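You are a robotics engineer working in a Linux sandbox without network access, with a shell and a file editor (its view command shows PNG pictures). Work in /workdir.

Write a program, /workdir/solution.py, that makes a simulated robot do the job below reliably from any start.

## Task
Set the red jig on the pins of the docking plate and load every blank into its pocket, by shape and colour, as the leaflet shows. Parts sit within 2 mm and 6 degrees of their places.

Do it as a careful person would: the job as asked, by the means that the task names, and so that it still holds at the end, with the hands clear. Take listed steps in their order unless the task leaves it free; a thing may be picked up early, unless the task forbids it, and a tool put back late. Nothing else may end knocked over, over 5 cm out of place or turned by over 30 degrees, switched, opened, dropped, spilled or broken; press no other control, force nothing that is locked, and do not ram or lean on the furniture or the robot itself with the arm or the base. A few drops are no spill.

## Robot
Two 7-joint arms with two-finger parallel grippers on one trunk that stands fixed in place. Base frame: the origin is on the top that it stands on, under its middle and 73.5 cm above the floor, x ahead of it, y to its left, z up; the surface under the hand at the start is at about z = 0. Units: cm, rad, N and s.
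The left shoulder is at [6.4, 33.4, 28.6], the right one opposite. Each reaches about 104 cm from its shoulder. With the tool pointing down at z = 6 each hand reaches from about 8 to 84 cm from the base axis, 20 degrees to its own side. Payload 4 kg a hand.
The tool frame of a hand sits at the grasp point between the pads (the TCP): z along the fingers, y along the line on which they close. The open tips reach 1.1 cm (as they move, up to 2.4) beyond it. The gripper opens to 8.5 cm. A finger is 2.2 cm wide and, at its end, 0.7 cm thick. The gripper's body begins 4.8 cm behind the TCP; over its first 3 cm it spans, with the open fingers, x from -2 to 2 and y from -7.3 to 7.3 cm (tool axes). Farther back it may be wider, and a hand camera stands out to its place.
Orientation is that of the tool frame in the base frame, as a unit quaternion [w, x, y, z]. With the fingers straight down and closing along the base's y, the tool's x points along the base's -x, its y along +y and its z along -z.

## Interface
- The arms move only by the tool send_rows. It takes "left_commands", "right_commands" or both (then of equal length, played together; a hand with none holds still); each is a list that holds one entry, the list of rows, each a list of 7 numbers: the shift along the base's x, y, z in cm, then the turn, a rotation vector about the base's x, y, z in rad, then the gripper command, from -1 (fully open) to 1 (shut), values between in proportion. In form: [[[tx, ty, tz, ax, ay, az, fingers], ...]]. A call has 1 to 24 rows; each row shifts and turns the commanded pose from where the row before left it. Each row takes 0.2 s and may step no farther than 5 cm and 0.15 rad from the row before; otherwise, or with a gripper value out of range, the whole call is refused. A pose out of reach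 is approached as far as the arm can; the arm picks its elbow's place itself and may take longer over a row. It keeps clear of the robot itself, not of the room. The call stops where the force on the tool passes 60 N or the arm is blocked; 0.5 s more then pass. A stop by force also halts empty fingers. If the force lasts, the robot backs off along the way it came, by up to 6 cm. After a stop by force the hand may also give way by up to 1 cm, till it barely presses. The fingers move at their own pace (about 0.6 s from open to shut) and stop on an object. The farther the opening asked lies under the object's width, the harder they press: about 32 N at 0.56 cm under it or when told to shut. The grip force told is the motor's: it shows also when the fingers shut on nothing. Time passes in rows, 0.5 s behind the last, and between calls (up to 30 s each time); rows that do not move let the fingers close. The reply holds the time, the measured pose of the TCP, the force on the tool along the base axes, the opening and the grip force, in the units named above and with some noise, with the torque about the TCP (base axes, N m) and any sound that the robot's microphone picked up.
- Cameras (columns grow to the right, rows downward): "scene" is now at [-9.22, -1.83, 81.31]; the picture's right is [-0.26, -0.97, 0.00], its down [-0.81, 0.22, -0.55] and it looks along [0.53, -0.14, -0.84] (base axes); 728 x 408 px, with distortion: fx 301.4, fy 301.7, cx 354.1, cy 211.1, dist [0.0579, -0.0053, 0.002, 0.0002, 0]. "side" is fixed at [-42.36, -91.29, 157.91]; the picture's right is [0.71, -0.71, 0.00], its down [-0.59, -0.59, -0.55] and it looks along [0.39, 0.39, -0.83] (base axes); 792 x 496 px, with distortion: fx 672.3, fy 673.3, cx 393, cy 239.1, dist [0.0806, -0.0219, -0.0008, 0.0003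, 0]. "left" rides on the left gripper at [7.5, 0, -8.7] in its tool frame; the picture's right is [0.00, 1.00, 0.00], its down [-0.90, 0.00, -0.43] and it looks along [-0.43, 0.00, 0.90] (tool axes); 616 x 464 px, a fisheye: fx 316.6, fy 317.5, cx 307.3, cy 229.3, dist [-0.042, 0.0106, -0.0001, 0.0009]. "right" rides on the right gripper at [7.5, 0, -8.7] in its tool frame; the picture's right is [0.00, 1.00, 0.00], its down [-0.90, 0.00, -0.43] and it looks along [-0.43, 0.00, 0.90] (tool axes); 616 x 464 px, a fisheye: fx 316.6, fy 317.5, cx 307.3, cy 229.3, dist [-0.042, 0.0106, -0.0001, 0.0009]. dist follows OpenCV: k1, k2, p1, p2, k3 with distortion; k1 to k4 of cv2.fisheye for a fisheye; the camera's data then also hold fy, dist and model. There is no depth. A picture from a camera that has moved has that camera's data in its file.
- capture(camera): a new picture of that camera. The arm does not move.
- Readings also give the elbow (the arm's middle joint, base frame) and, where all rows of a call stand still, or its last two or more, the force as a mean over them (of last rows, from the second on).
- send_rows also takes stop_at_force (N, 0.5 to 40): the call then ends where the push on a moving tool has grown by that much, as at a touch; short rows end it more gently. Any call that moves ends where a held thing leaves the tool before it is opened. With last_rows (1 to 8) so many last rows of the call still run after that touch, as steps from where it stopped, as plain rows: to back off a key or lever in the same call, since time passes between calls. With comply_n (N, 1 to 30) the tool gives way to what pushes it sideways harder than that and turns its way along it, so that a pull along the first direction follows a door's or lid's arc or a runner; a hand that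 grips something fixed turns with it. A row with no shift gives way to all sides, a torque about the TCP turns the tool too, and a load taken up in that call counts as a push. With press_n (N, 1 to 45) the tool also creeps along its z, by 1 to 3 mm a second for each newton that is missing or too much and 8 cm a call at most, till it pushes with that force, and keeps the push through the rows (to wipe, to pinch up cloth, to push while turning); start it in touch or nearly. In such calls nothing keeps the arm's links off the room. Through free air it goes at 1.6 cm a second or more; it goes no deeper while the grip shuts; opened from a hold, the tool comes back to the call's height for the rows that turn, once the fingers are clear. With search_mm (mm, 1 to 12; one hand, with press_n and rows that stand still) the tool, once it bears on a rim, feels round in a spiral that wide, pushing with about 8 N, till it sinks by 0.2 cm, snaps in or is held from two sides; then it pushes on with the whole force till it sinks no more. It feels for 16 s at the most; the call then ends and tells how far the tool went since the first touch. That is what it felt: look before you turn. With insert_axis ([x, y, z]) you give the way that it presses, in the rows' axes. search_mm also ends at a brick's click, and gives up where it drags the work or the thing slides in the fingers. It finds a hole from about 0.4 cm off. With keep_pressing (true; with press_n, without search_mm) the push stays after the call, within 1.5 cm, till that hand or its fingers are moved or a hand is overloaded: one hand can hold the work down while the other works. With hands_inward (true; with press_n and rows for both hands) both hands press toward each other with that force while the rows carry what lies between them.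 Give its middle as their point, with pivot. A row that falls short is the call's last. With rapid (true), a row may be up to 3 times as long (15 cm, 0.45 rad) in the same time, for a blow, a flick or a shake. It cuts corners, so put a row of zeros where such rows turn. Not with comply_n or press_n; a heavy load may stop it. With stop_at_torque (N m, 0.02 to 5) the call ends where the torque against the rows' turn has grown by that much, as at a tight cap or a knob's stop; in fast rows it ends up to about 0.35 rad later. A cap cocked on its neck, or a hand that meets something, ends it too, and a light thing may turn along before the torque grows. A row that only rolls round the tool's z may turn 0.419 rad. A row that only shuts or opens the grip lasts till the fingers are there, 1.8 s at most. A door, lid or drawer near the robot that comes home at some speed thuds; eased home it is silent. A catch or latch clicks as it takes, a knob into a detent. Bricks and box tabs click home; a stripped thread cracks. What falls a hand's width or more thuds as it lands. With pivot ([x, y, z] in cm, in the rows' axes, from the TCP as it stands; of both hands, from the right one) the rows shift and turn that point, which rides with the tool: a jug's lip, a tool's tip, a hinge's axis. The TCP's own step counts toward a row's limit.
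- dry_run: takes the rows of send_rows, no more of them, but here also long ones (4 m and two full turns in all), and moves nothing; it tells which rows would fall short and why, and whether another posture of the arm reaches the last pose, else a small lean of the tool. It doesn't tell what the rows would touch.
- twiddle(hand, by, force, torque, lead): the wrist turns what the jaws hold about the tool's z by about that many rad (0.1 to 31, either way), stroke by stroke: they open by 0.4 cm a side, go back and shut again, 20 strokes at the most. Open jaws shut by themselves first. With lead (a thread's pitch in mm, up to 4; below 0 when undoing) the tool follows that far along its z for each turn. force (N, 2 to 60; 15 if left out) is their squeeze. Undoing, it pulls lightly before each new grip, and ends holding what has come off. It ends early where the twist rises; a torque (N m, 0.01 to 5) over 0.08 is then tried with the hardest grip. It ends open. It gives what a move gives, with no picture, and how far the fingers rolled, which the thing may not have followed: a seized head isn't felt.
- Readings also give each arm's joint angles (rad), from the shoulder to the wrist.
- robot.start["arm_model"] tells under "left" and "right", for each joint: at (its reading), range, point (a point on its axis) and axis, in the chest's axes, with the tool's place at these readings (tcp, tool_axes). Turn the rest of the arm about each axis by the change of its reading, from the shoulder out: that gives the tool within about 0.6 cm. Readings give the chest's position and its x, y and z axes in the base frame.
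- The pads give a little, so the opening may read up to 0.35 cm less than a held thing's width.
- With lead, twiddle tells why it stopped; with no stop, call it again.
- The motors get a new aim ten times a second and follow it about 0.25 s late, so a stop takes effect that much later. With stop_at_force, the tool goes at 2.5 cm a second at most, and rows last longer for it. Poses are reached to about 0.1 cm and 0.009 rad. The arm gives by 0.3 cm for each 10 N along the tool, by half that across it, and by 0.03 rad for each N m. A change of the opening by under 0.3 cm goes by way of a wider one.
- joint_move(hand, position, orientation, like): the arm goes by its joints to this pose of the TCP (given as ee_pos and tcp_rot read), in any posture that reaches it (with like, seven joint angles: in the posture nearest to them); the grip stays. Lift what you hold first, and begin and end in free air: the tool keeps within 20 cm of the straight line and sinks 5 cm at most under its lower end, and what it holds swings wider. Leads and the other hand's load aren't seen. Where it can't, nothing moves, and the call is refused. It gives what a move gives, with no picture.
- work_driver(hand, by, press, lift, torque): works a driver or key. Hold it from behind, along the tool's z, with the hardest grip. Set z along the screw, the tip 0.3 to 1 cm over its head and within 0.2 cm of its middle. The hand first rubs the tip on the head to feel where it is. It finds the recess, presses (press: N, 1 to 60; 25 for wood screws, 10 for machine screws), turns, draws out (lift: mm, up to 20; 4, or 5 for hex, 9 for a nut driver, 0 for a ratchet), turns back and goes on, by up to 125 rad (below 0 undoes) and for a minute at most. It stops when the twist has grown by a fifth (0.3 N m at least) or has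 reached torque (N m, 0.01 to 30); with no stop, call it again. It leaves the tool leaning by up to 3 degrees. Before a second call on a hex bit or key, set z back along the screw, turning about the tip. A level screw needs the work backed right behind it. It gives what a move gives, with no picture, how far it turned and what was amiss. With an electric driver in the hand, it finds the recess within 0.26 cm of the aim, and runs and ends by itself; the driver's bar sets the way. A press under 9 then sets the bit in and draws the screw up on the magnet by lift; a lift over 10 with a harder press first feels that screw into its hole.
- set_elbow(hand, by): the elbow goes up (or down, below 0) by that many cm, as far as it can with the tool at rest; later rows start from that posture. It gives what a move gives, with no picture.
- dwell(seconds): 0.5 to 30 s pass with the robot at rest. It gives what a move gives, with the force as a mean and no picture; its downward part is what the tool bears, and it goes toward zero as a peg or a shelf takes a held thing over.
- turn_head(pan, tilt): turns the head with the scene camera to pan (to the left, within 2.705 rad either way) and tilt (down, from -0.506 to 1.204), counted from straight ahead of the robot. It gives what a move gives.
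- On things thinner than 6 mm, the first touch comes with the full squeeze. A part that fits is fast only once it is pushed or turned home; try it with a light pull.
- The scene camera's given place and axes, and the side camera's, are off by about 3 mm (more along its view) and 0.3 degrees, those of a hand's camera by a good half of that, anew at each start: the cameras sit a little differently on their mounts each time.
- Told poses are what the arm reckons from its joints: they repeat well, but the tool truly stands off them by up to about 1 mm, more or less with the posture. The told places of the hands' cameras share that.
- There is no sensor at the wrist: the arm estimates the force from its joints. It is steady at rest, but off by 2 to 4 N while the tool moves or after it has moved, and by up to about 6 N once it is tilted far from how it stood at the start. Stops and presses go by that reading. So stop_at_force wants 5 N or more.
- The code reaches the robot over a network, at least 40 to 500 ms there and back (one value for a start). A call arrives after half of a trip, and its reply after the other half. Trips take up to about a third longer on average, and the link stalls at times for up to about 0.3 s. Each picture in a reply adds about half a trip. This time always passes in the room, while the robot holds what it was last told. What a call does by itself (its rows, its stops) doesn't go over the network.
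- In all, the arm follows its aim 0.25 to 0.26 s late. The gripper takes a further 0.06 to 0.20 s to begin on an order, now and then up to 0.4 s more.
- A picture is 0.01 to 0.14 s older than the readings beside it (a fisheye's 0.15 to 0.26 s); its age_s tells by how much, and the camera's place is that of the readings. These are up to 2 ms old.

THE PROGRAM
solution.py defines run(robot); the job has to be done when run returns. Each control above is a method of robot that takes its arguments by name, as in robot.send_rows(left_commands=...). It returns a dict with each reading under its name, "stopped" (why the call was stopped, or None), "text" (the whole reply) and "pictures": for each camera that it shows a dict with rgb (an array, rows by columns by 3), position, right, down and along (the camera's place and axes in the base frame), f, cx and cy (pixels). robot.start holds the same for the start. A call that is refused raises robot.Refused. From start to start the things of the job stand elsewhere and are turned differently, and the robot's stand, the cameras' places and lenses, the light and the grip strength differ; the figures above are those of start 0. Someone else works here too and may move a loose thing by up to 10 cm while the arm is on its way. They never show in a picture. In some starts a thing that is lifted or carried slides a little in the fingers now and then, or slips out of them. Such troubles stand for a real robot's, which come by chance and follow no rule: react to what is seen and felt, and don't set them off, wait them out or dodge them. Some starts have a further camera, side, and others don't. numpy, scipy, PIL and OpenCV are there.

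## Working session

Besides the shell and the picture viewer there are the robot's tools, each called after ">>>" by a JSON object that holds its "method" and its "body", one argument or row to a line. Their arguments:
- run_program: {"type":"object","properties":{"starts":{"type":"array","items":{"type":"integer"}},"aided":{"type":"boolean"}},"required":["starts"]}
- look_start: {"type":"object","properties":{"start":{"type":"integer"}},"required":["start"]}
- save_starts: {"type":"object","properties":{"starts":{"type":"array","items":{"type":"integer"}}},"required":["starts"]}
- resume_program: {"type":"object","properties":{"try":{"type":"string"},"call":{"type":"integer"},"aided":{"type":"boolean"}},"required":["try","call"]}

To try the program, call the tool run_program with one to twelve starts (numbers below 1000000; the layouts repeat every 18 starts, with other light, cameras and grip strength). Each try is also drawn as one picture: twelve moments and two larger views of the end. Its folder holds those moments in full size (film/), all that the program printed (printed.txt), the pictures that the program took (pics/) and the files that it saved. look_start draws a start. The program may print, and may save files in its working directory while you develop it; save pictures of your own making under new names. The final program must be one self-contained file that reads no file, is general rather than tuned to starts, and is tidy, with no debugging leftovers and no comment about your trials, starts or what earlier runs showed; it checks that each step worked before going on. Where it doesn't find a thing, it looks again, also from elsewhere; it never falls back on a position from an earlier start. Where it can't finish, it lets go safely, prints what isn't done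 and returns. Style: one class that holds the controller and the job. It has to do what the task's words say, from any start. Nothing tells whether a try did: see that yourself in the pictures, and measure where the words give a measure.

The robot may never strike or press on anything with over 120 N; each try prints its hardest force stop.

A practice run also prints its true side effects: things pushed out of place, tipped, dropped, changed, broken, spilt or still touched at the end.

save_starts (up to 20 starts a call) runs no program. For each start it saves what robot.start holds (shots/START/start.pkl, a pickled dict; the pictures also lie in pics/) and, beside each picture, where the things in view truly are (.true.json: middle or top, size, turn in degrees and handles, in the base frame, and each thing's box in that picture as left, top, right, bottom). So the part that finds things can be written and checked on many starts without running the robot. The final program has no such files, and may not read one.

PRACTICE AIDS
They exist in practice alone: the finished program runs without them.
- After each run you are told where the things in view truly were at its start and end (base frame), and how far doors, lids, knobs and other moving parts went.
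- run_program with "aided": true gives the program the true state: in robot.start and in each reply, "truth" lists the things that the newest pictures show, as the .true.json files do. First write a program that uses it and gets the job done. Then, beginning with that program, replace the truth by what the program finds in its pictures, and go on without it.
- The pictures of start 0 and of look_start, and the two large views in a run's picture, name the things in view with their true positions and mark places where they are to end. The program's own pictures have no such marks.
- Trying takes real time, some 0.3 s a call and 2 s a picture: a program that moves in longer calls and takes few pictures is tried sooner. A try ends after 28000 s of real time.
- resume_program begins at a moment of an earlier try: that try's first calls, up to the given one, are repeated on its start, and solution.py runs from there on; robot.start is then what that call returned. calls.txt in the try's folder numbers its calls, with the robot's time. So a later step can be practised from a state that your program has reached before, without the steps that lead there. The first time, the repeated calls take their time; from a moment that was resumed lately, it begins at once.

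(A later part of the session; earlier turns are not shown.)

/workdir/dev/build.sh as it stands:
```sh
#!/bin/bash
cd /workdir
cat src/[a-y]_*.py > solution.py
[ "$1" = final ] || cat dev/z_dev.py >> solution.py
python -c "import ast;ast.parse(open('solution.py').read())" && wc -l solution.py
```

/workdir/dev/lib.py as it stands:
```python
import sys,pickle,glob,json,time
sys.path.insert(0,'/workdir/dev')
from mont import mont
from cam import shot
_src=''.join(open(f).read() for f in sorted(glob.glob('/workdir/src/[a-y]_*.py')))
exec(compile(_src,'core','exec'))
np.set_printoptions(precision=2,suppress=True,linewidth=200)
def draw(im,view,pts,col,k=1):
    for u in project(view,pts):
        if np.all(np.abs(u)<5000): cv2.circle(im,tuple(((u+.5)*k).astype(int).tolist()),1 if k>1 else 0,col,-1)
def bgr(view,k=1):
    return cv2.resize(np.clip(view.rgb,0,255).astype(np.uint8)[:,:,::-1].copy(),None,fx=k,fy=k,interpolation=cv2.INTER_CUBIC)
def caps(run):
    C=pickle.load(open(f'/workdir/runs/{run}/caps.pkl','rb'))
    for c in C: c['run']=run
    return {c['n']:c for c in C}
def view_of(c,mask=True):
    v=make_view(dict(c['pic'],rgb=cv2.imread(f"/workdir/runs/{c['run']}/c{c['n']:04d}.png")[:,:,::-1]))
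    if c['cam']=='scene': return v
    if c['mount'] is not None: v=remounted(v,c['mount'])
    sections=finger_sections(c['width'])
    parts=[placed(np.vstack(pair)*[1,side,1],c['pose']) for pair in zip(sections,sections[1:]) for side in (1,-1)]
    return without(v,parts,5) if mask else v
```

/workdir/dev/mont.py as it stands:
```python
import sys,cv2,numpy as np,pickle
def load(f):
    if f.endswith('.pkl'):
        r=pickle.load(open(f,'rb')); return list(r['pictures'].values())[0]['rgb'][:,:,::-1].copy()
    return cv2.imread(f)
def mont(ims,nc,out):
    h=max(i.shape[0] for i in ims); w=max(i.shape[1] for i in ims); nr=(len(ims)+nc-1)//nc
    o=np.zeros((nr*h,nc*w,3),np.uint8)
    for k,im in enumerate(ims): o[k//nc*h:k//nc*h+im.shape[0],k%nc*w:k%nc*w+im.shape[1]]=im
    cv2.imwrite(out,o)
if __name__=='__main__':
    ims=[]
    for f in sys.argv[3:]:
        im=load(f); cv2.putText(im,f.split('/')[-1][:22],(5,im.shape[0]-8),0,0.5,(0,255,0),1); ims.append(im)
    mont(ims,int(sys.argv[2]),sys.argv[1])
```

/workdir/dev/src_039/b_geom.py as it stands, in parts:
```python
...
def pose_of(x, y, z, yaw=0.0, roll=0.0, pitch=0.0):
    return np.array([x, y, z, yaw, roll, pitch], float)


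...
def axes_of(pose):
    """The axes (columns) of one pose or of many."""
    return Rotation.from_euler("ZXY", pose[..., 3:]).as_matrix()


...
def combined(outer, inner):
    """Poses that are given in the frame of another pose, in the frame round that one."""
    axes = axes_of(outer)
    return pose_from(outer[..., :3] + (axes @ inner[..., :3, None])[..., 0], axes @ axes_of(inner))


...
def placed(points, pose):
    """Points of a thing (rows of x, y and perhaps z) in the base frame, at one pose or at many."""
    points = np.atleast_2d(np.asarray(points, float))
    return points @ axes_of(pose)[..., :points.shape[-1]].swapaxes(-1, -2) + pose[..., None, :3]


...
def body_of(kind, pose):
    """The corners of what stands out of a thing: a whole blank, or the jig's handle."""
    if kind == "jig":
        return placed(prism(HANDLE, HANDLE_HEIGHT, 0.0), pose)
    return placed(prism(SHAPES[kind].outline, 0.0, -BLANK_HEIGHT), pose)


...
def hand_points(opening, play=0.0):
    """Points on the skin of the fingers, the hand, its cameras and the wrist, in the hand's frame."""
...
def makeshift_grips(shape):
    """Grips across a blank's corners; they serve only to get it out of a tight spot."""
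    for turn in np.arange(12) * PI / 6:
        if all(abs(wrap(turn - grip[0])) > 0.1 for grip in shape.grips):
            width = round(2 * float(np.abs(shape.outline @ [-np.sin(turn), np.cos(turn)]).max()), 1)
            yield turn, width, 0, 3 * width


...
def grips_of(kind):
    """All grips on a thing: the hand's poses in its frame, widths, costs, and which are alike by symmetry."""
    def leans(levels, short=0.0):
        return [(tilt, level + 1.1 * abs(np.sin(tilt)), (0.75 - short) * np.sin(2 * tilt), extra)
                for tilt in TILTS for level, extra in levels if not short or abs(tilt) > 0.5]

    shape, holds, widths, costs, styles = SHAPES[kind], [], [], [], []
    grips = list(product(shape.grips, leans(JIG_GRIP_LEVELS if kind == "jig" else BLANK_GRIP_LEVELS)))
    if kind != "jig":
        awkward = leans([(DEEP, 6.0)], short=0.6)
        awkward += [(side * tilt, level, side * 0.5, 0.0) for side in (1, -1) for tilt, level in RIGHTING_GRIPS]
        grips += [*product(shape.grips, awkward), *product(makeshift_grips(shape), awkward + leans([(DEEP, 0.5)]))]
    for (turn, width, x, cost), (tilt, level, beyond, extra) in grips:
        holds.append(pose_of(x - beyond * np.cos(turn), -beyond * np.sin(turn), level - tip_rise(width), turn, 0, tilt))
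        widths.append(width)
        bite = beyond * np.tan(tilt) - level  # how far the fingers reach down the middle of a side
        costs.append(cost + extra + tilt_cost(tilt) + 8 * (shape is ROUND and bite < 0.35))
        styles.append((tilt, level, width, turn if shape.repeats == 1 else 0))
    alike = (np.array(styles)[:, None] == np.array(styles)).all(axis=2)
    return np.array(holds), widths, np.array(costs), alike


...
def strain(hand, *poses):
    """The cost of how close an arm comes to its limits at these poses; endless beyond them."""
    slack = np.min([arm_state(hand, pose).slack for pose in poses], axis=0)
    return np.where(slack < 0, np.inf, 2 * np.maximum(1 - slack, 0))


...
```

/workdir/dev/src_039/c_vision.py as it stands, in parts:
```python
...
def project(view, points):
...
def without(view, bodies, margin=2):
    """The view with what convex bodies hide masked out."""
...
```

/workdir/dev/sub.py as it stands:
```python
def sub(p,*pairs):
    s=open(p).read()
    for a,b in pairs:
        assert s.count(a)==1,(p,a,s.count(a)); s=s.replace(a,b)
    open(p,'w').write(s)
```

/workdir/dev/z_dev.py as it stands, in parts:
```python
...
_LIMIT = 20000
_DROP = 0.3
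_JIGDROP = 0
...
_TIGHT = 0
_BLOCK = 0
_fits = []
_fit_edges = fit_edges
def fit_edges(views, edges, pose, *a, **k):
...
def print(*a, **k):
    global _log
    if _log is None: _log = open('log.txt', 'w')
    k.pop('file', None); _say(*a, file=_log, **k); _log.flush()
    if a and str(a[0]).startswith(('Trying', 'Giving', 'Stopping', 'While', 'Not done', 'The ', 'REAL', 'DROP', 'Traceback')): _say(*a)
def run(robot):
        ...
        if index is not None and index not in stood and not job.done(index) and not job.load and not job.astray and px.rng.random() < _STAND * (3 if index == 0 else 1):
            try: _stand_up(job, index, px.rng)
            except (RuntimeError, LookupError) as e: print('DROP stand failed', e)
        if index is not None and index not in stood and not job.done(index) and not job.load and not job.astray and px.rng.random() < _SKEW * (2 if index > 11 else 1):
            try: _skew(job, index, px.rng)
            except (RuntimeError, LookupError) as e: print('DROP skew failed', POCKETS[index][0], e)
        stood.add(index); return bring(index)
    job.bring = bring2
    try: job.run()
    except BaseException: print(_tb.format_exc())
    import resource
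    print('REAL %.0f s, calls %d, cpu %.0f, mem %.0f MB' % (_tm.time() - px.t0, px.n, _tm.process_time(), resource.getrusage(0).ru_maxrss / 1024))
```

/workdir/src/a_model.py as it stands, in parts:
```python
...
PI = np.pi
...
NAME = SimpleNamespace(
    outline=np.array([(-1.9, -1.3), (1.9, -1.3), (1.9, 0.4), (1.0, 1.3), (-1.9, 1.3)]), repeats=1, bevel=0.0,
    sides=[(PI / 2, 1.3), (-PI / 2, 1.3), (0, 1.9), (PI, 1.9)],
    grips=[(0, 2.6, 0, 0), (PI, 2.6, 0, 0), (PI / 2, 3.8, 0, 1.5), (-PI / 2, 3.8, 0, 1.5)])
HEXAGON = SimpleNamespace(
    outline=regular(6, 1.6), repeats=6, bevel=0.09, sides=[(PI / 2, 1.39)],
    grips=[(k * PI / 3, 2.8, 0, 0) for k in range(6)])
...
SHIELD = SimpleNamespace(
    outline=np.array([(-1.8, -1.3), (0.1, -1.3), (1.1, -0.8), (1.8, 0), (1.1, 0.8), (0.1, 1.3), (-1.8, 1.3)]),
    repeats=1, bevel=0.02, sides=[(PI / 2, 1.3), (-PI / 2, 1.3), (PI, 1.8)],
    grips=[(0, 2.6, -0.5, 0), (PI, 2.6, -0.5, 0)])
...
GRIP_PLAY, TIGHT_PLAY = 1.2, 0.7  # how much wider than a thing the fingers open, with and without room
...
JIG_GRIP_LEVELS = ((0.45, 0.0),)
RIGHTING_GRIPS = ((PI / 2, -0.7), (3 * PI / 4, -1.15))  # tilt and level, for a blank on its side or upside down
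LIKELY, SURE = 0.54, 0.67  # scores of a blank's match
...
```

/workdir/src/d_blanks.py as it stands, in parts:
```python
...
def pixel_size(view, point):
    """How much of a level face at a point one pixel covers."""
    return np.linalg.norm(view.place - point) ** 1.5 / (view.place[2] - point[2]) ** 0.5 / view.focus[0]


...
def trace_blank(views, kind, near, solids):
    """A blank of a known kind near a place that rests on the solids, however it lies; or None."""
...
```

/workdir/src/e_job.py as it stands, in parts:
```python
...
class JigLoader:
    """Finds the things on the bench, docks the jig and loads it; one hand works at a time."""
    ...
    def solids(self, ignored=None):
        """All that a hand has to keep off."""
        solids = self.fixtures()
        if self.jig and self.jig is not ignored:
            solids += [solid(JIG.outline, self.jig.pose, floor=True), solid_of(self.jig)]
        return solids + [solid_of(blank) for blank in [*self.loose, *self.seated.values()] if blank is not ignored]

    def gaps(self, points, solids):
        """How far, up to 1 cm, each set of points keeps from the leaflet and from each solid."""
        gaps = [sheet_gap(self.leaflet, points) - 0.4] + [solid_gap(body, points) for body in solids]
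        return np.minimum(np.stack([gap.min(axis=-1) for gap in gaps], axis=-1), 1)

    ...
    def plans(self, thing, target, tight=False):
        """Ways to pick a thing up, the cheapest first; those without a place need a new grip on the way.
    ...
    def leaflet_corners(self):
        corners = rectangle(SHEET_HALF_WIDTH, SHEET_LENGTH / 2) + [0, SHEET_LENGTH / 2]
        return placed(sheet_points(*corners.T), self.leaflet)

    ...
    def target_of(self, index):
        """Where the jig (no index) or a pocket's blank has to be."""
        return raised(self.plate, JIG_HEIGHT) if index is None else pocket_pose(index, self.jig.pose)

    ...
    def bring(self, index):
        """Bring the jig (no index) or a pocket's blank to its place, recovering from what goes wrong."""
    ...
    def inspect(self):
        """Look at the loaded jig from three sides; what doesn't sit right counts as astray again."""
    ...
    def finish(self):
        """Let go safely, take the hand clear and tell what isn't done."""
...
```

View /workdir/runs/041_start6007/film.png

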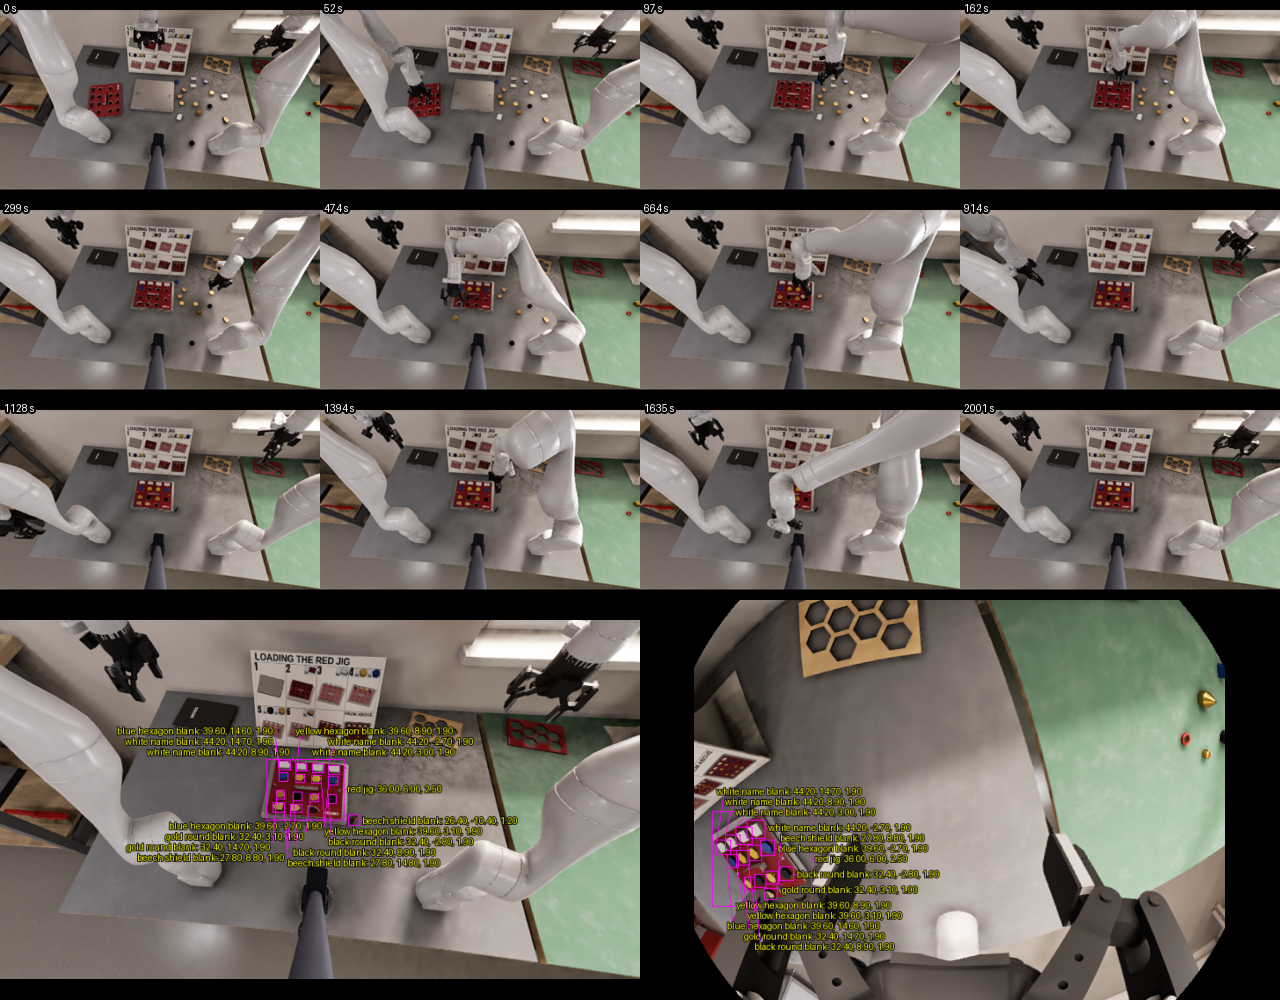

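```bash
cd /workdir && cat > dev/t34.py <<'E'
from lib import *
C=caps('041_start6007')
ims=[]
for n in (372,375,378):
    v=view_of(C[n]); u=project(v,np.array([26.4,-10.4,1.2])); im=bgr(v,4); x,y=(u*4).astype(int)
    im=cv2.copyMakeBorder(im,300,300,300,300,cv2.BORDER_CONSTANT); ims.append(im[y+100:y+500,x+100:x+500])
    print(n,u,pixel_size(v,np.array([26.4,-10.4,1.2])))
top=np.hstack([cv2.resize(bgr(view_of(C[n])),(400,301)) for n in (372,375,378)])
cv2.imwrite('/tmp/m.png',np.vstack([top,np.hstack(ims)]))
print(C[372]['astray'])
E
python dev/t34.py; grep -n "ASTRAY" runs/041_start6007/log.txt | cut -c1-200
```

```text
372 [360.67 141.62] 0.07199402770603924
375 [335.96 248.57] 0.08526885226484363
378 [233.5  210.14] 0.08069226948934102
('beech', array([27.15, -4.86,  4.59, -1.44, -0.01, -0.  ]))
128:ASTRAY [('white', array([38.37, -2.58,  3.2 ,  1.27,  0.  ,  0.  ]), np.float64(0.95), '')] [35.97  5.92  1.8   4.71  0.    0.  ]
192:ASTRAY [('yellow', array([40.51,  4.3 ,  3.2 ,  0.47,  0.  ,  0.  ]), np.float64(0.87), '')] [35.97  5.92  1.8   4.71  0.    0.  ]
268:ASTRAY [('gold', array([ 29.3 , -11.78,   1.33,   2.33,  -0.  ,   1.58]), 0.69, '')] [35.97  5.92  1.8   4.71  0.    0.  ]
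295:ASTRAY [('gold', array([18.  , 15.92,  1.4 ,  0.  ,  0.  ,  0.  ]), np.float64(0.8), '')] [35.97  5.92  1.8   4.71  0.    0.  ]
342:ASTRAY [('black', array([ 30.85, -27.36,   1.4 ,   0.  ,   0.  ,   0.  ]), np.float64(0.92), '')] [35.97  5.92  1.8   4.71  0.    0.  ]
421:ASTRAY [('beech', array([33.56, -0.47,  3.6 ,  1.02, -0.08,  0.31]), 0.87, '')] [35.97  5.92  1.8   4.71  0.    0.  ]
478:ASTRAY [] [35.97  5.92  1.8   4.71  0.    0.  ]
597:ASTRAY [] [35.97  5.92  1.8   4.71  0.    0.  ]
868:ASTRAY [] [35.97  5.92  1.8   4.71  0.    0.  ]
1145:ASTRAY [] [35.97  5.92  1.8   4.71  0.    0.  ]
```

View /tmp/m.png

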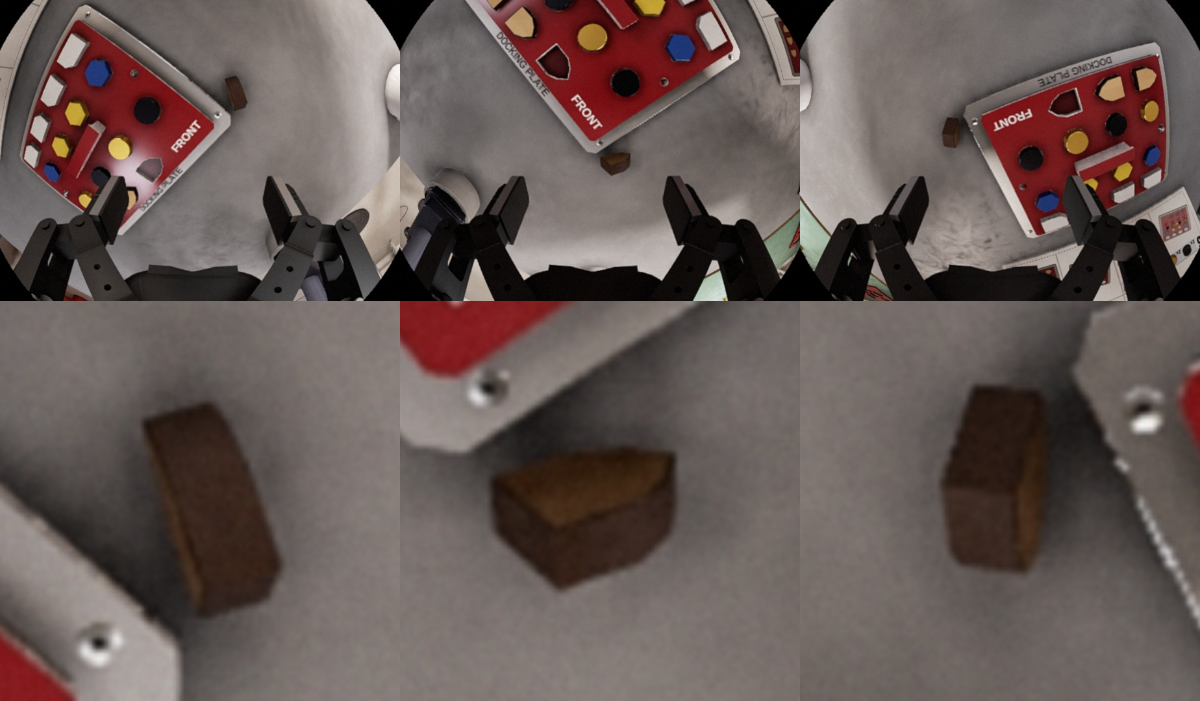

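```bash
cd /workdir && python - <<'E'
import sys; sys.path.insert(0,'dev')
from sub import sub
sub('src/a_model.py',
("sides=[(PI / 2, 1.3), (-PI / 2, 1.3), (0, 1.9), (PI, 1.9)],","sides=[(PI / 2, 1.3), (-PI / 2, 1.3), (0, 1.9), (PI, 1.9), (PI / 4, 1.63)],"),
("sides=[(PI / 2, 1.3), (-PI / 2, 1.3), (PI, 1.8)],","sides=[(PI / 2, 1.3), (-PI / 2, 1.3), (PI, 1.8), (1.11, 1.21), (-1.11, 1.21)],"))
E
cat > dev/t35.py <<'E'
from lib import *
class R: start={}
C=caps('041_start6007'); c=C[372]; J=JigLoader(R); J.plate,J.leaflet=c['plate'],c['leaflet']
J.jig=SimpleNamespace(kind='jig',pose=c['jig']); J.seated={i:SimpleNamespace(kind=k,pose=p) for i,(k,p) in c['seated'].items()}
J.readings={'right_tcp_rot':[0,0,1,0],'right_ee_pos':[27,-5,14]}
groups=[[372,375,378]]+[[n for n in C if C[n]['astray'] and n>400][3*k:3*k+3] for k in range(1)]
for g in groups:
    V=[view_of(C[n]) for n in g]; near=C[g[0]]['astray'][1]
    screens=[J.leaflet_corners(),body_of('jig',J.jig.pose)]
    t=time.process_time(); b=trace_blank([without(v,screens) for v in V],'beech',near,J.solids()); print(g,near,b,time.process_time()-t)
    if b:
        print('centre',placed([(0,0,-0.7)],b.pose), 'axes',axes_of(b.pose))
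        for tight in (False,True):
            pl=J.plans(b,J.target_of(14),tight); print(tight,len(pl),[(p.hand,round(p.cost,1),p.width,p.pick,p.hold) for p in pl[:3]])
E
python dev/t35.py; grep -n "^SEAT.*False" runs/041_start7008/log.txt runs/041_start6004/log.txt | tail -12; grep -n -A14 "doesn't seem" runs/041_start7008/log.txt runs/041_start6004/log.txt | grep -v "follow\|capture\|set_fingers\|rise" | cut -c1-220
```

```text
[372, 375, 378] [27.15 -4.86  4.59 -1.44 -0.01 -0.  ] namespace(kind='beech', pose=array([ 26.  , -11.1 ,   1.05,   4.18,   1.11,   1.56]), score=0.7313185956467217, pixel=0.0) 14.720777021
centre [[ 26.36 -10.5    1.05]] axes [[ 0.76  0.38 -0.52]
 [-0.47 -0.23 -0.85]
 [-0.45  0.89  0.  ]]
False 0 []
True 0 []
[451, 455, 458] [35.97  5.95  0.8  -1.57  0.    0.  ] namespace(kind='beech', pose=array([26.63, -9.78,  1.23,  1.06, -1.13,  1.58]), score=0.7186687816832249, pixel=0.0) 14.496322067999998
centre [[ 26.28 -10.38   1.23]] axes [[ 0.78 -0.38  0.5 ]
 [-0.45  0.21  0.87]
 [-0.43 -0.9  -0.  ]]
False 3 [('right', np.float64(32.3), 4.4, array([ 26.22, -10.58,   0.73,  -2.09,   0.08,  -0.  ]), array([ 0.25,  0.43, -0.9 ,  4.19,  0.  ,  1.57])), ('left', np.float64(38.5), 4.4, array([ 26.22, -10.58,   0.73,  -2.09,   0.08,  -0.  ]), array([ 0.25,  0.43, -0.9 ,  4.19,  0.  ,  1.57])), ('left', np.float64(43.3), 4.4, array([ 26.22, -10.58,   0.73,   1.05,  -0.08,   0.  ]), array([ 0.25,  0.43, -0.9 ,  1.05,  0.  , -1.57]))]
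True 0 []
runs/041_start7008/log.txt:512:SEAT 14 beech False 0.89 106 [-0.01 -0.06 -0.46 -0.   -0.03  0.05] 
runs/041_start7008/log.txt:580:SEAT 3 white False 1.00 96 [ 0.12  0.23  0.29 -0.01  0.04 -0.16] 
runs/041_start7008/log.txt:590:SEAT 3 white False 0.99 124 [ 0.09  0.28  0.25  0.    0.03 -0.16] 
runs/041_start6004/log.txt:202:SEAT 7 blue False 0.72 75 [ 0.05 -0.02 -0.4   0.    0.01 -0.01] 
runs/041_start6004/log.txt:337:SEAT 13 beech False 0.85 90 [ 0.03 -0.02 -0.43  0.01 -0.06 -0.02] 
runs/041_start6004/log.txt:338:SEAT 14 beech False 0.84 107 [ 0.04  0.02 -0.35 -0.   -0.02 -0.05] 
runs/041_start6004/log.txt:361:SEAT 12 beech False 0.86 114 [ 0.03  0.03 -0.36 -0.03  0.09  0.05] 
runs/041_start6004/log.txt:362:SEAT 13 beech False 0.71 87 [ 0.02  0.   -0.38  0.02 -0.11  0.04] 
runs/041_start6004/log.txt:363:SEAT 14 beech False 0.76 88 [-0.    0.02 -0.4  -0.01 -0.05  0.02] 
runs/041_start6004/log.txt:404:SEAT 13 beech False 0.86 102 [-0.   -0.08 -0.38 -0.01 -0.04 -0.02] 
runs/041_start6004/log.txt:405:SEAT 14 beech False 0.63 66 [-0.01  0.02 -0.27 -0.   -0.01  0.01] 
runs/041_start6004/log.txt:463:SEAT 11 black False 0.95 105 [-0.04  0.07 -0.22  0.    0.04 -0.14] 
runs/041_start7008/log.txt:581:The white blank of pocket 4 doesn't seem to sit right.
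runs/041_start7008/log.txt-590-SEAT 3 white False 0.99 124 [ 0.09  0.28  0.25  0.    0.03 -0.16] 
runs/041_start7008/log.txt-591-MAP white(44,-2)0.85
runs/041_start7008/log.txt-592-MAP white(44,-2)0.85
runs/041_start7008/log.txt-593-MAP white(44,-2)0.85
runs/041_start7008/log.txt-594-ASTRAY [('white', array([44.19, -2.36,  2.88,  1.57,  0.04, -0.18]), np.float64(0.85), '')] [35.91  6.04  1.8   4.71  0.    0.  ]
runs/041_start7008/log.txt-595-SEAT 4 blue True 0.93 104 [-0.03  0.01  0.02 -0.01  0.01 -0.04] 
--
runs/041_start6004/log.txt:464:The black blank of pocket 12 doesn't seem to sit right.
runs/041_start6004/log.txt-467-  [360] t763/1307 find_astray/look_round/look_at/raise_elbow set_elbow l 0 [36.017  5.994 14.82   0.599 -0.001  0.002] w 8.5 F [-0.8, 2.2, -0.3] q [ 0.6  0.4 -0.2  1.9  0.1  0.9  1.7]  
runs/041_start6004/log.txt-474-SEAT 11 black True 0.88 84 [-0.02  0.02 -0.1   0.   -0.02 -0.05] 
runs/041_start6004/log.txt-475-ASTRAY [] [36.08  5.92  1.8   4.71  0.    0.  ]
runs/041_start6004/log.txt-476-SEAT 12 beech True 0.96 98 [-0.02  0.1  -0.02 -0.01 -0.03  0.01] 
runs/041_start6004/log.txt-477-SEAT 13 beech True 1.00 107 [ 0.03 -0.04 -0.    0.   -0.01 -0.03] 
runs/041_start6004/log.txt-478-SEAT 14 beech True 1.00 115 [-0.02  0.03 -0.   -0.   -0.02  0.  ] 
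```

```bash
cd /workdir && cat > dev/t36.py <<'E'
from lib import *
class R: start={}
C=caps('041_start6007'); c=C[372]; J=JigLoader(R); J.plate,J.leaflet=c['plate'],c['leaflet']
J.jig=SimpleNamespace(kind='jig',pose=c['jig']); J.seated={i:SimpleNamespace(kind=k,pose=p) for i,(k,p) in c['seated'].items()}
J.readings={'right_tcp_rot':[0,0,1,0],'right_ee_pos':[27,-5,14]}
print(list(makeshift_grips(SHIELD)),list(makeshift_grips(NAME)),list(makeshift_grips(HEXAGON)))
for pose in (pose_of(26,-11.1,1.05,4.18,1.11,1.56),pose_of(26.63,-9.78,1.23,1.06,-1.13,1.58)):
    b=SimpleNamespace(kind='beech',pose=pose,pixel=0,score=.7)
    holds,widths,costs,_=grips_of('beech'); picks=combined(pose,holds)
    up=axes_of(picks)[:,2,2]
    for i in np.flatnonzero(up>0.6):
        pts=hand_points(widths[i],GRIP_PLAY); g=J.gaps(placed(pts,picks[i][None]),J.solids())[0]
        print(i,widths[i],holds[i],picks[i],'%.1f'%costs[i],'gap %.2f @%d'%(g.min(),g.argmin()),'strain',strain('right',picks[i][None]))
    print()
E
python dev/t36.py
```

```text
[(np.float64(0.5235987755982988), 4.1, 0, 12.299999999999999), (np.float64(1.0471975511965976), 4.4, 0, 13.200000000000001), (np.float64(1.5707963267948966), 3.6, 0, 10.8), (np.float64(2.0943951023931953), 4.4, 0, 13.200000000000001), (np.float64(2.6179938779914944), 4.1, 0, 12.299999999999999), (np.float64(3.665191429188092), 4.1, 0, 12.299999999999999), (np.float64(4.1887902047863905), 4.4, 0, 13.200000000000001), (np.float64(4.71238898038469), 3.6, 0, 10.8), (np.float64(5.235987755982989), 4.4, 0, 13.200000000000001), (np.float64(5.759586531581287), 4.1, 0, 12.299999999999999)] [(np.float64(0.5235987755982988), 4.2, 0, 12.600000000000001), (np.float64(1.0471975511965976), 4.6, 0, 13.799999999999999), (np.float64(2.0943951023931953), 4.6, 0, 13.799999999999999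), (np.float64(2.6179938779914944), 4.2, 0, 12.600000000000001), (np.float64(3.665191429188092), 4.2, 0, 12.600000000000001), (np.float64(4.1887902047863905), 4.6, 0, 13.799999999999999), (np.float64(5.235987755982989), 4.6, 0, 13.799999999999999), (np.float64(5.759586531581287), 4.2, 0, 12.600000000000001)] [(np.float64(0.5235987755982988), 3.2, 0, 9.600000000000001), (np.float64(1.5707963267948966), 3.2, 0, 9.600000000000001), (np.float64(2.6179938779914944), 3.2, 0, 9.600000000000001), (np.float64(3.665191429188092), 3.2, 0, 9.600000000000001), (np.float64(4.71238898038469), 3.2, 0, 9.600000000000001), (np.float64(5.759586531581287), 3.2, 0, 9.600000000000001)]
106 3.6 [-0.   -0.15 -0.37  1.57  0.    0.78] [ 26.13 -10.75   0.91   1.03   0.46  -0.79] 21.5 gap -4.51 @1 strain [inf]
108 3.6 [-0.   -0.5  -0.79  1.57  0.    1.57] [ 26.22 -10.31   0.6    1.03   0.46   0.01] 20.2 gap -2.91 @1 strain [0.]
109 3.6 [-0.   -0.5  -1.24  1.57  0.    2.36] [26.45 -9.93  0.6   1.03  0.46  0.79] 24.9 gap -5.79 @1 strain [0.56]
119 3.6 [-0.   -0.75 -0.37  1.57  0.    0.78] [ 25.9  -10.62   0.38   1.03   0.46  -0.79] 16.0 gap -6.66 @1 strain [inf]
123 4.4 [ 0.07 -0.13 -0.47  2.09  0.    0.78] [ 26.25 -10.7    0.9    1.03  -0.06  -0.79] 23.9 gap -1.30 @11 strain [inf]
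125 4.4 [ 0.25 -0.43 -0.9   2.09  0.    1.57] [ 26.49 -10.35   0.55   1.03  -0.06   0.  ] 22.6 gap -0.07 @2 strain [inf]
126 4.4 [ 0.25 -0.43 -1.35  2.09  0.    2.36] [26.72 -9.96  0.54  1.03 -0.06  0.79] 27.3 gap -1.28 @1 strain [inf]
136 4.4 [ 0.37 -0.65 -0.47  2.09  0.    0.78] [ 26.28 -10.72   0.3    1.03  -0.06  -0.79] 18.4 gap -2.25 @1 strain [inf]
142 4.1 [ 0.43 -0.25 -0.85  2.62  0.    1.57] [ 26.68 -10.51   0.63   1.03  -0.59   0.01] 21.7 gap -4.52 @1 strain [0.]
192 3.6 [-0.   -0.15 -0.37  4.71  0.   -0.78] [ 26.13 -10.75   0.91  -2.12  -0.46   0.79] 23.8 gap -4.51 @1 strain [inf]
195 3.6 [-0.   -0.5  -0.79  4.71  0.   -1.57] [ 26.22 -10.31   0.6   -2.12  -0.46  -0.01] 24.9 gap -2.91 @1 strain [0.]
196 3.6 [-0.   -0.5  -1.24  4.71  0.   -2.36] [26.45 -9.93  0.6  -2.12 -0.46 -0.79] 32.0 gap -6.16 @16 strain [0.]
205 3.6 [-0.   -0.75 -0.37  4.71  0.   -0.78] [ 25.9  -10.62   0.38  -2.12  -0.46   0.79] 18.3 gap -6.66 @1 strain [inf]
209 4.4 [ 0.07 -0.13 -0.47  5.24  0.   -0.78] [ 26.25 -10.7    0.9   -2.11   0.06   0.79] 26.2 gap -1.30 @11 strain [inf]
212 4.4 [ 0.25 -0.43 -0.9   5.24  0.   -1.57] [ 26.49 -10.35   0.55  -2.11   0.06  -0.  ] 27.3 gap -0.07 @2 strain [0.]
213 4.4 [ 0.25 -0.43 -1.35  5.24  0.   -2.36] [26.72 -9.96  0.54 -2.11  0.06 -0.79] 34.4 gap -3.72 @16 strain [0.]
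222 4.4 [ 0.37 -0.65 -0.47  5.24  0.   -0.78] [ 26.28 -10.72   0.3   -2.11   0.06   0.79] 20.7 gap -2.25 @1 strain [inf]
229 4.1 [ 0.43 -0.25 -0.85  5.76  0.   -1.57] [ 26.68 -10.51   0.63  -2.11   0.59  -0.01] 26.4 gap -4.52 @1 strain [0.]

76 4.1 [ 0.43  0.25 -0.85  0.52  0.   -1.57] [ 26.45 -10.66   0.82   1.05  -0.61   0.  ] 26.4 gap -3.98 @1 strain [0.]
90 4.4 [ 0.07  0.13 -0.47  1.05  0.   -0.78] [ 26.41 -10.2    1.08   1.05  -0.08   0.79] 26.2 gap -0.42 @2 strain [inf]
93 4.4 [ 0.25  0.43 -0.9   1.05  0.   -1.57] [ 26.22 -10.58   0.74   1.05  -0.08   0.  ] 27.3 gap 0.20 @2 strain [inf]
94 4.4 [ 0.25  0.43 -1.35  1.05  0.   -2.36] [ 26.   -10.97   0.74   1.05  -0.08  -0.78] 34.4 gap -1.64 @11 strain [inf]
103 4.4 [ 0.37  0.65 -0.47  1.05  0.   -0.78] [ 26.45 -10.22   0.48   1.05  -0.08   0.79] 20.7 gap -1.82 @1 strain [inf]
107 3.6 [ 0.    0.15 -0.37  1.57  0.   -0.78] [ 26.39 -10.07   1.1    1.05   0.44   0.8 ] 23.8 gap -3.61 @1 strain [0.63]
110 3.6 [ 0.    0.5  -0.79  1.57  0.   -1.57] [ 26.05 -10.36   0.78   1.05   0.44   0.  ] 24.9 gap -1.95 @1 strain [0.]
111 3.6 [ 0.    0.5  -1.24  1.57  0.   -2.36] [ 25.83 -10.75   0.78   1.05   0.44  -0.78] 32.0 gap -4.82 @1 strain [inf]
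120 3.6 [ 0.    0.75 -0.37  1.57  0.   -0.78] [26.17 -9.94  0.55  1.05  0.44  0.8 ] 18.3 gap -5.78 @1 strain [0.63]
159 4.1 [ 0.43  0.25 -0.85  3.67  0.    1.57] [ 26.45 -10.66   0.82  -2.09   0.61  -0.  ] 21.7 gap -3.98 @1 strain [0.]
174 4.4 [ 0.07  0.13 -0.47  4.19  0.    0.78] [ 26.41 -10.2    1.08  -2.09   0.08  -0.79] 23.9 gap -1.96 @16 strain [0.]
176 4.4 [ 0.25  0.43 -0.9   4.19  0.    1.57] [ 26.22 -10.58   0.74  -2.09   0.08  -0.  ] 22.6 gap 0.20 @2 strain [0.]
177 4.4 [ 0.25  0.43 -1.35  4.19  0.    2.36] [ 26.   -10.97   0.74  -2.09   0.08   0.78] 27.3 gap -1.64 @11 strain [inf]
187 4.4 [ 0.37  0.65 -0.47  4.19  0.    0.78] [ 26.45 -10.22   0.48  -2.09   0.08  -0.79] 18.4 gap -4.35 @16 strain [0.]
191 3.6 [ 0.    0.15 -0.37  4.71  0.    0.78] [ 26.39 -10.07   1.1   -2.09  -0.44  -0.8 ] 21.5 gap -4.26 @16 strain [0.]
193 3.6 [ 0.    0.5  -0.79  4.71  0.    1.57] [ 26.05 -10.36   0.78  -2.09  -0.44  -0.  ] 20.2 gap -1.95 @1 strain [0.]
194 3.6 [ 0.    0.5  -1.24  4.71  0.    2.36] [ 25.83 -10.75   0.78  -2.09  -0.44   0.78] 24.9 gap -4.82 @1 strain [inf]
204 3.6 [ 0.    0.75 -0.37  4.71  0.    0.78] [26.17 -9.94  0.55 -2.09 -0.44 -0.8 ] 16.0 gap -6.43 @16 strain [0.]
```

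```bash
cd /workdir && python - <<'E'
import sys; sys.path.insert(0,'dev')
from sub import sub
sub('src/a_model.py',
("RIGHTING_GRIPS = ((PI / 2, -0.7), (3 * PI / 4, -1.15))  # tilt and level, for a blank on its side or upside down",
 "RIGHTING_GRIPS = (  # for a blank on its side or upside down: tilt, level, reach beyond its middle, and cost\n    (PI / 2, -0.7, 0.5, 0.0), (PI / 2, -0.7, 0.1, 4.0), (3 * PI / 4, -1.15, 0.5, 0.0))"))
sub('src/b_geom.py',
("        awkward += [(side * tilt, level, side * 0.5, 0.0) for side in (1, -1) for tilt, level in RIGHTING_GRIPS]\n",
 "        awkward += [(side * tilt, level, side * beyond, extra)\n                    for side in (1, -1) for tilt, level, beyond, extra in RIGHTING_GRIPS]\n"))
sub('dev/z_dev.py',("_BLOCK = 0\n","_BLOCK = 0\n_RESUME = None\n"),
("    try: job.run()\n","""    if _RESUME:
        c = _RESUME; job.plate, job.leaflet = np.array(c['plate']), np.array(c['leaflet']); job.jig = SimpleNamespace(kind='jig', pose=np.array(c['jig'])); job.docked = True
        job.seated = {i: SimpleNamespace(kind=k, pose=np.array(p)) for i, (k, p) in c['seated'].items()}; job.mounts = {'right': np.array(c['mount'])}
        job.astray = SimpleNamespace(kind=c['astray'][0], pose=np.array(c['astray'][1])); job.openings['right'] = 3.8
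        def short():
            for i in range(15): job.bring(i)
            job.inspect(); job.finish()
        job.run = short
    try: job.run()
"""))
E
python dev/t35.py 2>&1 | cut -c1-400; sed -n 360,372p runs/041_start6007/calls.txt | cut -c1-200; ls runs/041_start6007 | grep -v "^c0"
```

```text
[372, 375, 378] [27.15 -4.86  4.59 -1.44 -0.01 -0.  ] namespace(kind='beech', pose=array([ 26.  , -11.1 ,   1.05,   4.18,   1.11,   1.56]), score=0.7313185956467217, pixel=0.0) 13.107543953
centre [[ 26.36 -10.5    1.05]] axes [[ 0.76  0.38 -0.52]
 [-0.47 -0.23 -0.85]
 [-0.45  0.89  0.  ]]
False 3 [('right', np.float64(38.7), 4.4, array([ 26.47, -10.33,   0.95,  -2.12,   0.06,  -0.  ]), array([ 0.05, -0.09, -0.9 ,  5.24,  0.  , -1.57])), ('left', np.float64(40.3), 4.4, array([ 26.47, -10.33,   0.95,   1.02,  -0.06,   0.  ]), array([ 0.05, -0.09, -0.9 ,  2.09,  0.  ,  1.57])), ('left', np.float64(45.0), 4.4, array([ 26.47, -10.33,   0.95,  -2.12,   0.06,  -0.  ]), array([ 0.05, -0.09
True 3 [('right', np.float64(38.5), 4.4, array([ 26.47, -10.33,   0.95,  -2.12,   0.06,  -0.  ]), array([ 0.05, -0.09, -0.9 ,  5.24,  0.  , -1.57])), ('left', np.float64(40.1), 4.4, array([ 26.47, -10.33,   0.95,   1.02,  -0.06,   0.  ]), array([ 0.05, -0.09, -0.9 ,  2.09,  0.  ,  1.57])), ('left', np.float64(44.8), 4.4, array([ 26.47, -10.33,   0.95,  -2.12,   0.06,  -0.  ]), array([ 0.05, -0.09,
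[451, 455, 458] [35.97  5.95  0.8  -1.57  0.    0.  ] namespace(kind='beech', pose=array([26.63, -9.78,  1.23,  1.06, -1.13,  1.58]), score=0.7186687816832249, pixel=0.0) 13.572098279999999
centre [[ 26.28 -10.38   1.23]] axes [[ 0.78 -0.38  0.5 ]
 [-0.45  0.21  0.87]
 [-0.43 -0.9  -0.  ]]
False 6 [('right', np.float64(32.3), 4.4, array([ 26.22, -10.58,   0.73,  -2.09,   0.08,  -0.  ]), array([ 0.25,  0.43, -0.9 ,  4.19,  0.  ,  1.57])), ('right', np.float64(33.3), 4.4, array([ 26.19, -10.56,   1.13,  -2.09,   0.08,  -0.  ]), array([ 0.05,  0.09, -0.9 ,  4.19,  0.  ,  1.57])), ('left', np.float64(38.5), 4.4, array([ 26.22, -10.58,   0.73,  -2.09,   0.08,  -0.  ]), array([ 0.25,  0.4
True 3 [('right', np.float64(33.3), 4.4, array([ 26.19, -10.56,   1.13,  -2.09,   0.08,  -0.  ]), array([ 0.05,  0.09, -0.9 ,  4.19,  0.  ,  1.57])), ('left', np.float64(39.6), 4.4, array([ 26.19, -10.56,   1.13,  -2.09,   0.08,  -0.  ]), array([ 0.05,  0.09, -0.9 ,  4.19,  0.  ,  1.57])), ('left', np.float64(44.3), 4.4, array([ 26.19, -10.56,   1.13,   1.05,  -0.08,   0.  ]), array([ 0.05,  0.09,
360 724.8 s send_rows
361 724.9 s capture
362 727.0 s dry_run
363 729.8 s send_rows
364 731.2 s send_rows
365 735.5 s send_rows
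366 736.5 s send_rows
367 737.7 s send_rows
368 739.3 s send_rows
369 740.7 s send_rows
370 740.8 s dry_run
371 743.6 s send_rows
372 743.6 s capture
calls.txt
caps.pkl
film
film.png
log.txt
pics
printed.txt
solution.py
```

```bash
cd /workdir && python - <<'E'
import sys,pickle,re; sys.path.insert(0,'dev')
c={c['n']:c for c in pickle.load(open('runs/041_start6007/caps.pkl','rb'))}[372]
d=dict(plate=c['plate'].tolist(),leaflet=c['leaflet'].tolist(),jig=c['jig'].tolist(),seated={i:(k,p.tolist()) for i,(k,p) in c['seated'].items()},mount=c['mount'].tolist(),astray=(c['astray'][0],c['astray'][1].tolist()))
s=open('dev/z_dev.py').read(); s=s.replace('_RESUME = None','_RESUME = '+repr(d)).replace('_DROP = 0.3','_DROP = 0'); open('dev/z_dev.py','w').write(s)
E
dev/build.sh
```

```text
1734 solution.py
```

>>> {"method": "resume_program", "body": {
  "try": "041_start6007",
  "call": 367
}}

```text
start 6007: the program crashed; ended at 738 s after 0 calls; force stops 0; side effects: none; picture: runs/042_start6007/film.png
truly, at the start (base frame, cm): red jig middle [28.9, 37.8, 1.7], turned 13.0 degrees; white name blank middle [39.3, -41.7, 0.7], turned 99.0 degrees; white name blank middle [21.3, -11.9, 0.7], turned -16.0 degrees; white name blank middle [51.9, -21.8, 0.7], turned -80.0 degrees; white name blank middle [45.7, -21.3, 0.7], turned -87.0 degrees; blue hexagon blank middle [48.3, -9.5, 0.7], turned 39.0 degrees; yellow hexagon blank middle [41.1, -33.6, 0.7], turned 120.0 degrees; yellow hexagon blank middle [31.4, -22.4, 0.7], turned 2.0 degrees; blue hexagon blank middle [49.9, -30.2, 0.7], turned -81.0 degrees; gold round blank middle [25.6, -24.4, 0.7], turned -70.0 degrees; black round blank middle [6.1, -19.4, 0.7], turned -64.0 degrees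; gold round blank middle [31.1, -13.3, 0.7], turned -86.0 degrees; black round blank middle [31.0, -31.6, 0.7], turned -113.0 degrees; beech shield blank middle [36.2, -12.1, 0.7], turned -70.0 degrees; beech shield blank middle [22.5, -40.3, 0.7], turned 39.0 degrees; beech shield blank middle [41.8, -14.5, 0.7], turned 45.0 degrees
truly, at the end (base frame, cm): red jig middle [36.0, 6.0, 2.5], turned -90.0 degrees; white name blank middle [44.2, 3.0, 1.9], turned 89.0 degrees; white name blank middle [44.2, -2.7, 1.9], turned 91.0 degrees; white name blank middle [44.2, 8.9, 1.9], turned -90.0 degrees; white name blank middle [44.2, 14.7, 1.9], turned -90.0 degrees; blue hexagon blank middle [39.6, -2.7, 1.9], turned 150.0 degrees; yellow hexagon blank middle [39.6, 8.9, 1.9], turned 30.0 degrees; yellow hexagon blank middle [39.6, 3.1, 1.9], turned -30.0 degrees; blue hexagon blank middle [39.6, 14.6, 1.9], turned -30.0 degrees; gold round blank middle [32.4, 3.1, 1.9], turned -39.0 degrees; black round blank middle [32.4, -2.8, 1.9], turned -155.0 degrees; gold round blank middle [32.4, 14.7, 1.9], turned 99.0 degrees; black round blank middle [32.4, 8.9, 1.9], turned -46.0 degrees; beech shield blank middle [27.8, 8.8, 1.9], turned -89.0 degrees; beech shield blank middle [26.4, -10.4, 1.2], turned -31.0 degrees; beech shield blank middle [27.8, 14.8, 1.9], turned 90.0 degrees
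Traceback (most recent call last):
  File "solution.py", line 1655, in run
    px = _Proxy(robot); job = JigLoader(px); px.job = job
  File "solution.py", line 1579, in __init__
    s.r = robot; s.Refused = robot.Refused; s.n = 0; s.job = None; s.truth = robot.start.get('truth'); s.caps = []; s.t0 = _tm.time(); s.dry = 0; s.rng = np.random.default_rng(int(abs(sum(robot.start['right_ee_pos']) * 1000) + np.asarray(robot.start['pictures']['scene']['rgb'])[::7, ::7].sum()))
                                                                                                                                                                                                                                              ~~~~~~~~~~~~~~~~~~~~~~~^^^^^^^^^
KeyError: 'scene'
```

```bash
cd /workdir && python - <<'E'
s=open('dev/z_dev.py').read()
s=s.replace("np.asarray(robot.start['pictures']['scene']['rgb'])[::7, ::7].sum()))","(0 if _RESUME else np.asarray(robot.start['pictures']['scene']['rgb'])[::7, ::7].sum())))")
open('dev/z_dev.py','w').write(s)
E
dev/build.sh
```

```text
1734 solution.py
```

>>> {"method": "resume_program", "body": {
  "try": "041_start6007",
  "call": 367
}}

```text
start 6007: the program ran to its end; ended at 880 s after 59 calls; force stops 0; side effects: none; picture: runs/043_start6007/film.png
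truly, at the start (base frame, cm): red jig middle [28.9, 37.8, 1.7], turned 13.0 degrees; white name blank middle [39.3, -41.7, 0.7], turned 99.0 degrees; white name blank middle [21.3, -11.9, 0.7], turned -16.0 degrees; white name blank middle [51.9, -21.8, 0.7], turned -80.0 degrees; white name blank middle [45.7, -21.3, 0.7], turned -87.0 degrees; blue hexagon blank middle [48.3, -9.5, 0.7], turned 39.0 degrees; yellow hexagon blank middle [41.1, -33.6, 0.7], turned 120.0 degrees; yellow hexagon blank middle [31.4, -22.4, 0.7], turned 2.0 degrees; blue hexagon blank middle [49.9, -30.2, 0.7], turned -81.0 degrees; gold round blank middle [25.6, -24.4, 0.7], turned -70.0 degrees; black round blank middle [6.1, -19.4, 0.7], turned -64.0 degrees; gold round blank middle [31.1, -13.3, 0.7], turned -86.0 degrees; black round blank middle [31.0, -31.6, 0.7], turned -113.0 degrees; beech shield blank middle [36.2, -12.1, 0.7], turned -70.0 degrees; beech shield blank middle [22.5, -40.3, 0.7], turned 39.0 degrees; beech shield blank middle [41.8, -14.5, 0.7], turned 45.0 degrees
truly, at the end (base frame, cm): red jig middle [36.0, 6.0, 2.5], turned -90.0 degrees; white name blank middle [44.2, 3.0, 1.9], turned 89.0 degrees; white name blank middle [44.2, -2.7, 1.9], turned 91.0 degrees; white name blank middle [44.2, 8.9, 1.9], turned -90.0 degrees; white name blank middle [44.2, 14.7, 1.9], turned -90.0 degrees; blue hexagon blank middle [39.6, -2.7, 1.9], turned 150.0 degrees; yellow hexagon blank middle [39.6, 8.9, 1.9], turned 30.0 degrees; yellow hexagon blank middle [39.6, 3.1, 1.9], turned -30.0 degrees; blue hexagon blank middle [39.6, 14.6, 1.9], turned -30.0 degrees; gold round blank middle [32.4, 3.1, 1.9], turned -39.0 degrees; black round blank middle [32.4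, -2.8, 1.9], turned -155.0 degrees; gold round blank middle [32.4, 14.7, 1.9], turned 99.0 degrees; black round blank middle [32.4, 8.9, 1.9], turned -46.0 degrees; beech shield blank middle [27.8, 8.8, 1.9], turned -89.0 degrees; beech shield blank middle [27.8, 2.9, 1.9], turned -90.0 degrees; beech shield blank middle [27.8, 14.8, 1.9], turned 90.0 degrees
The jig is docked and loaded.
REAL 198 s, calls 59, cpu 54, mem 165 MB
```

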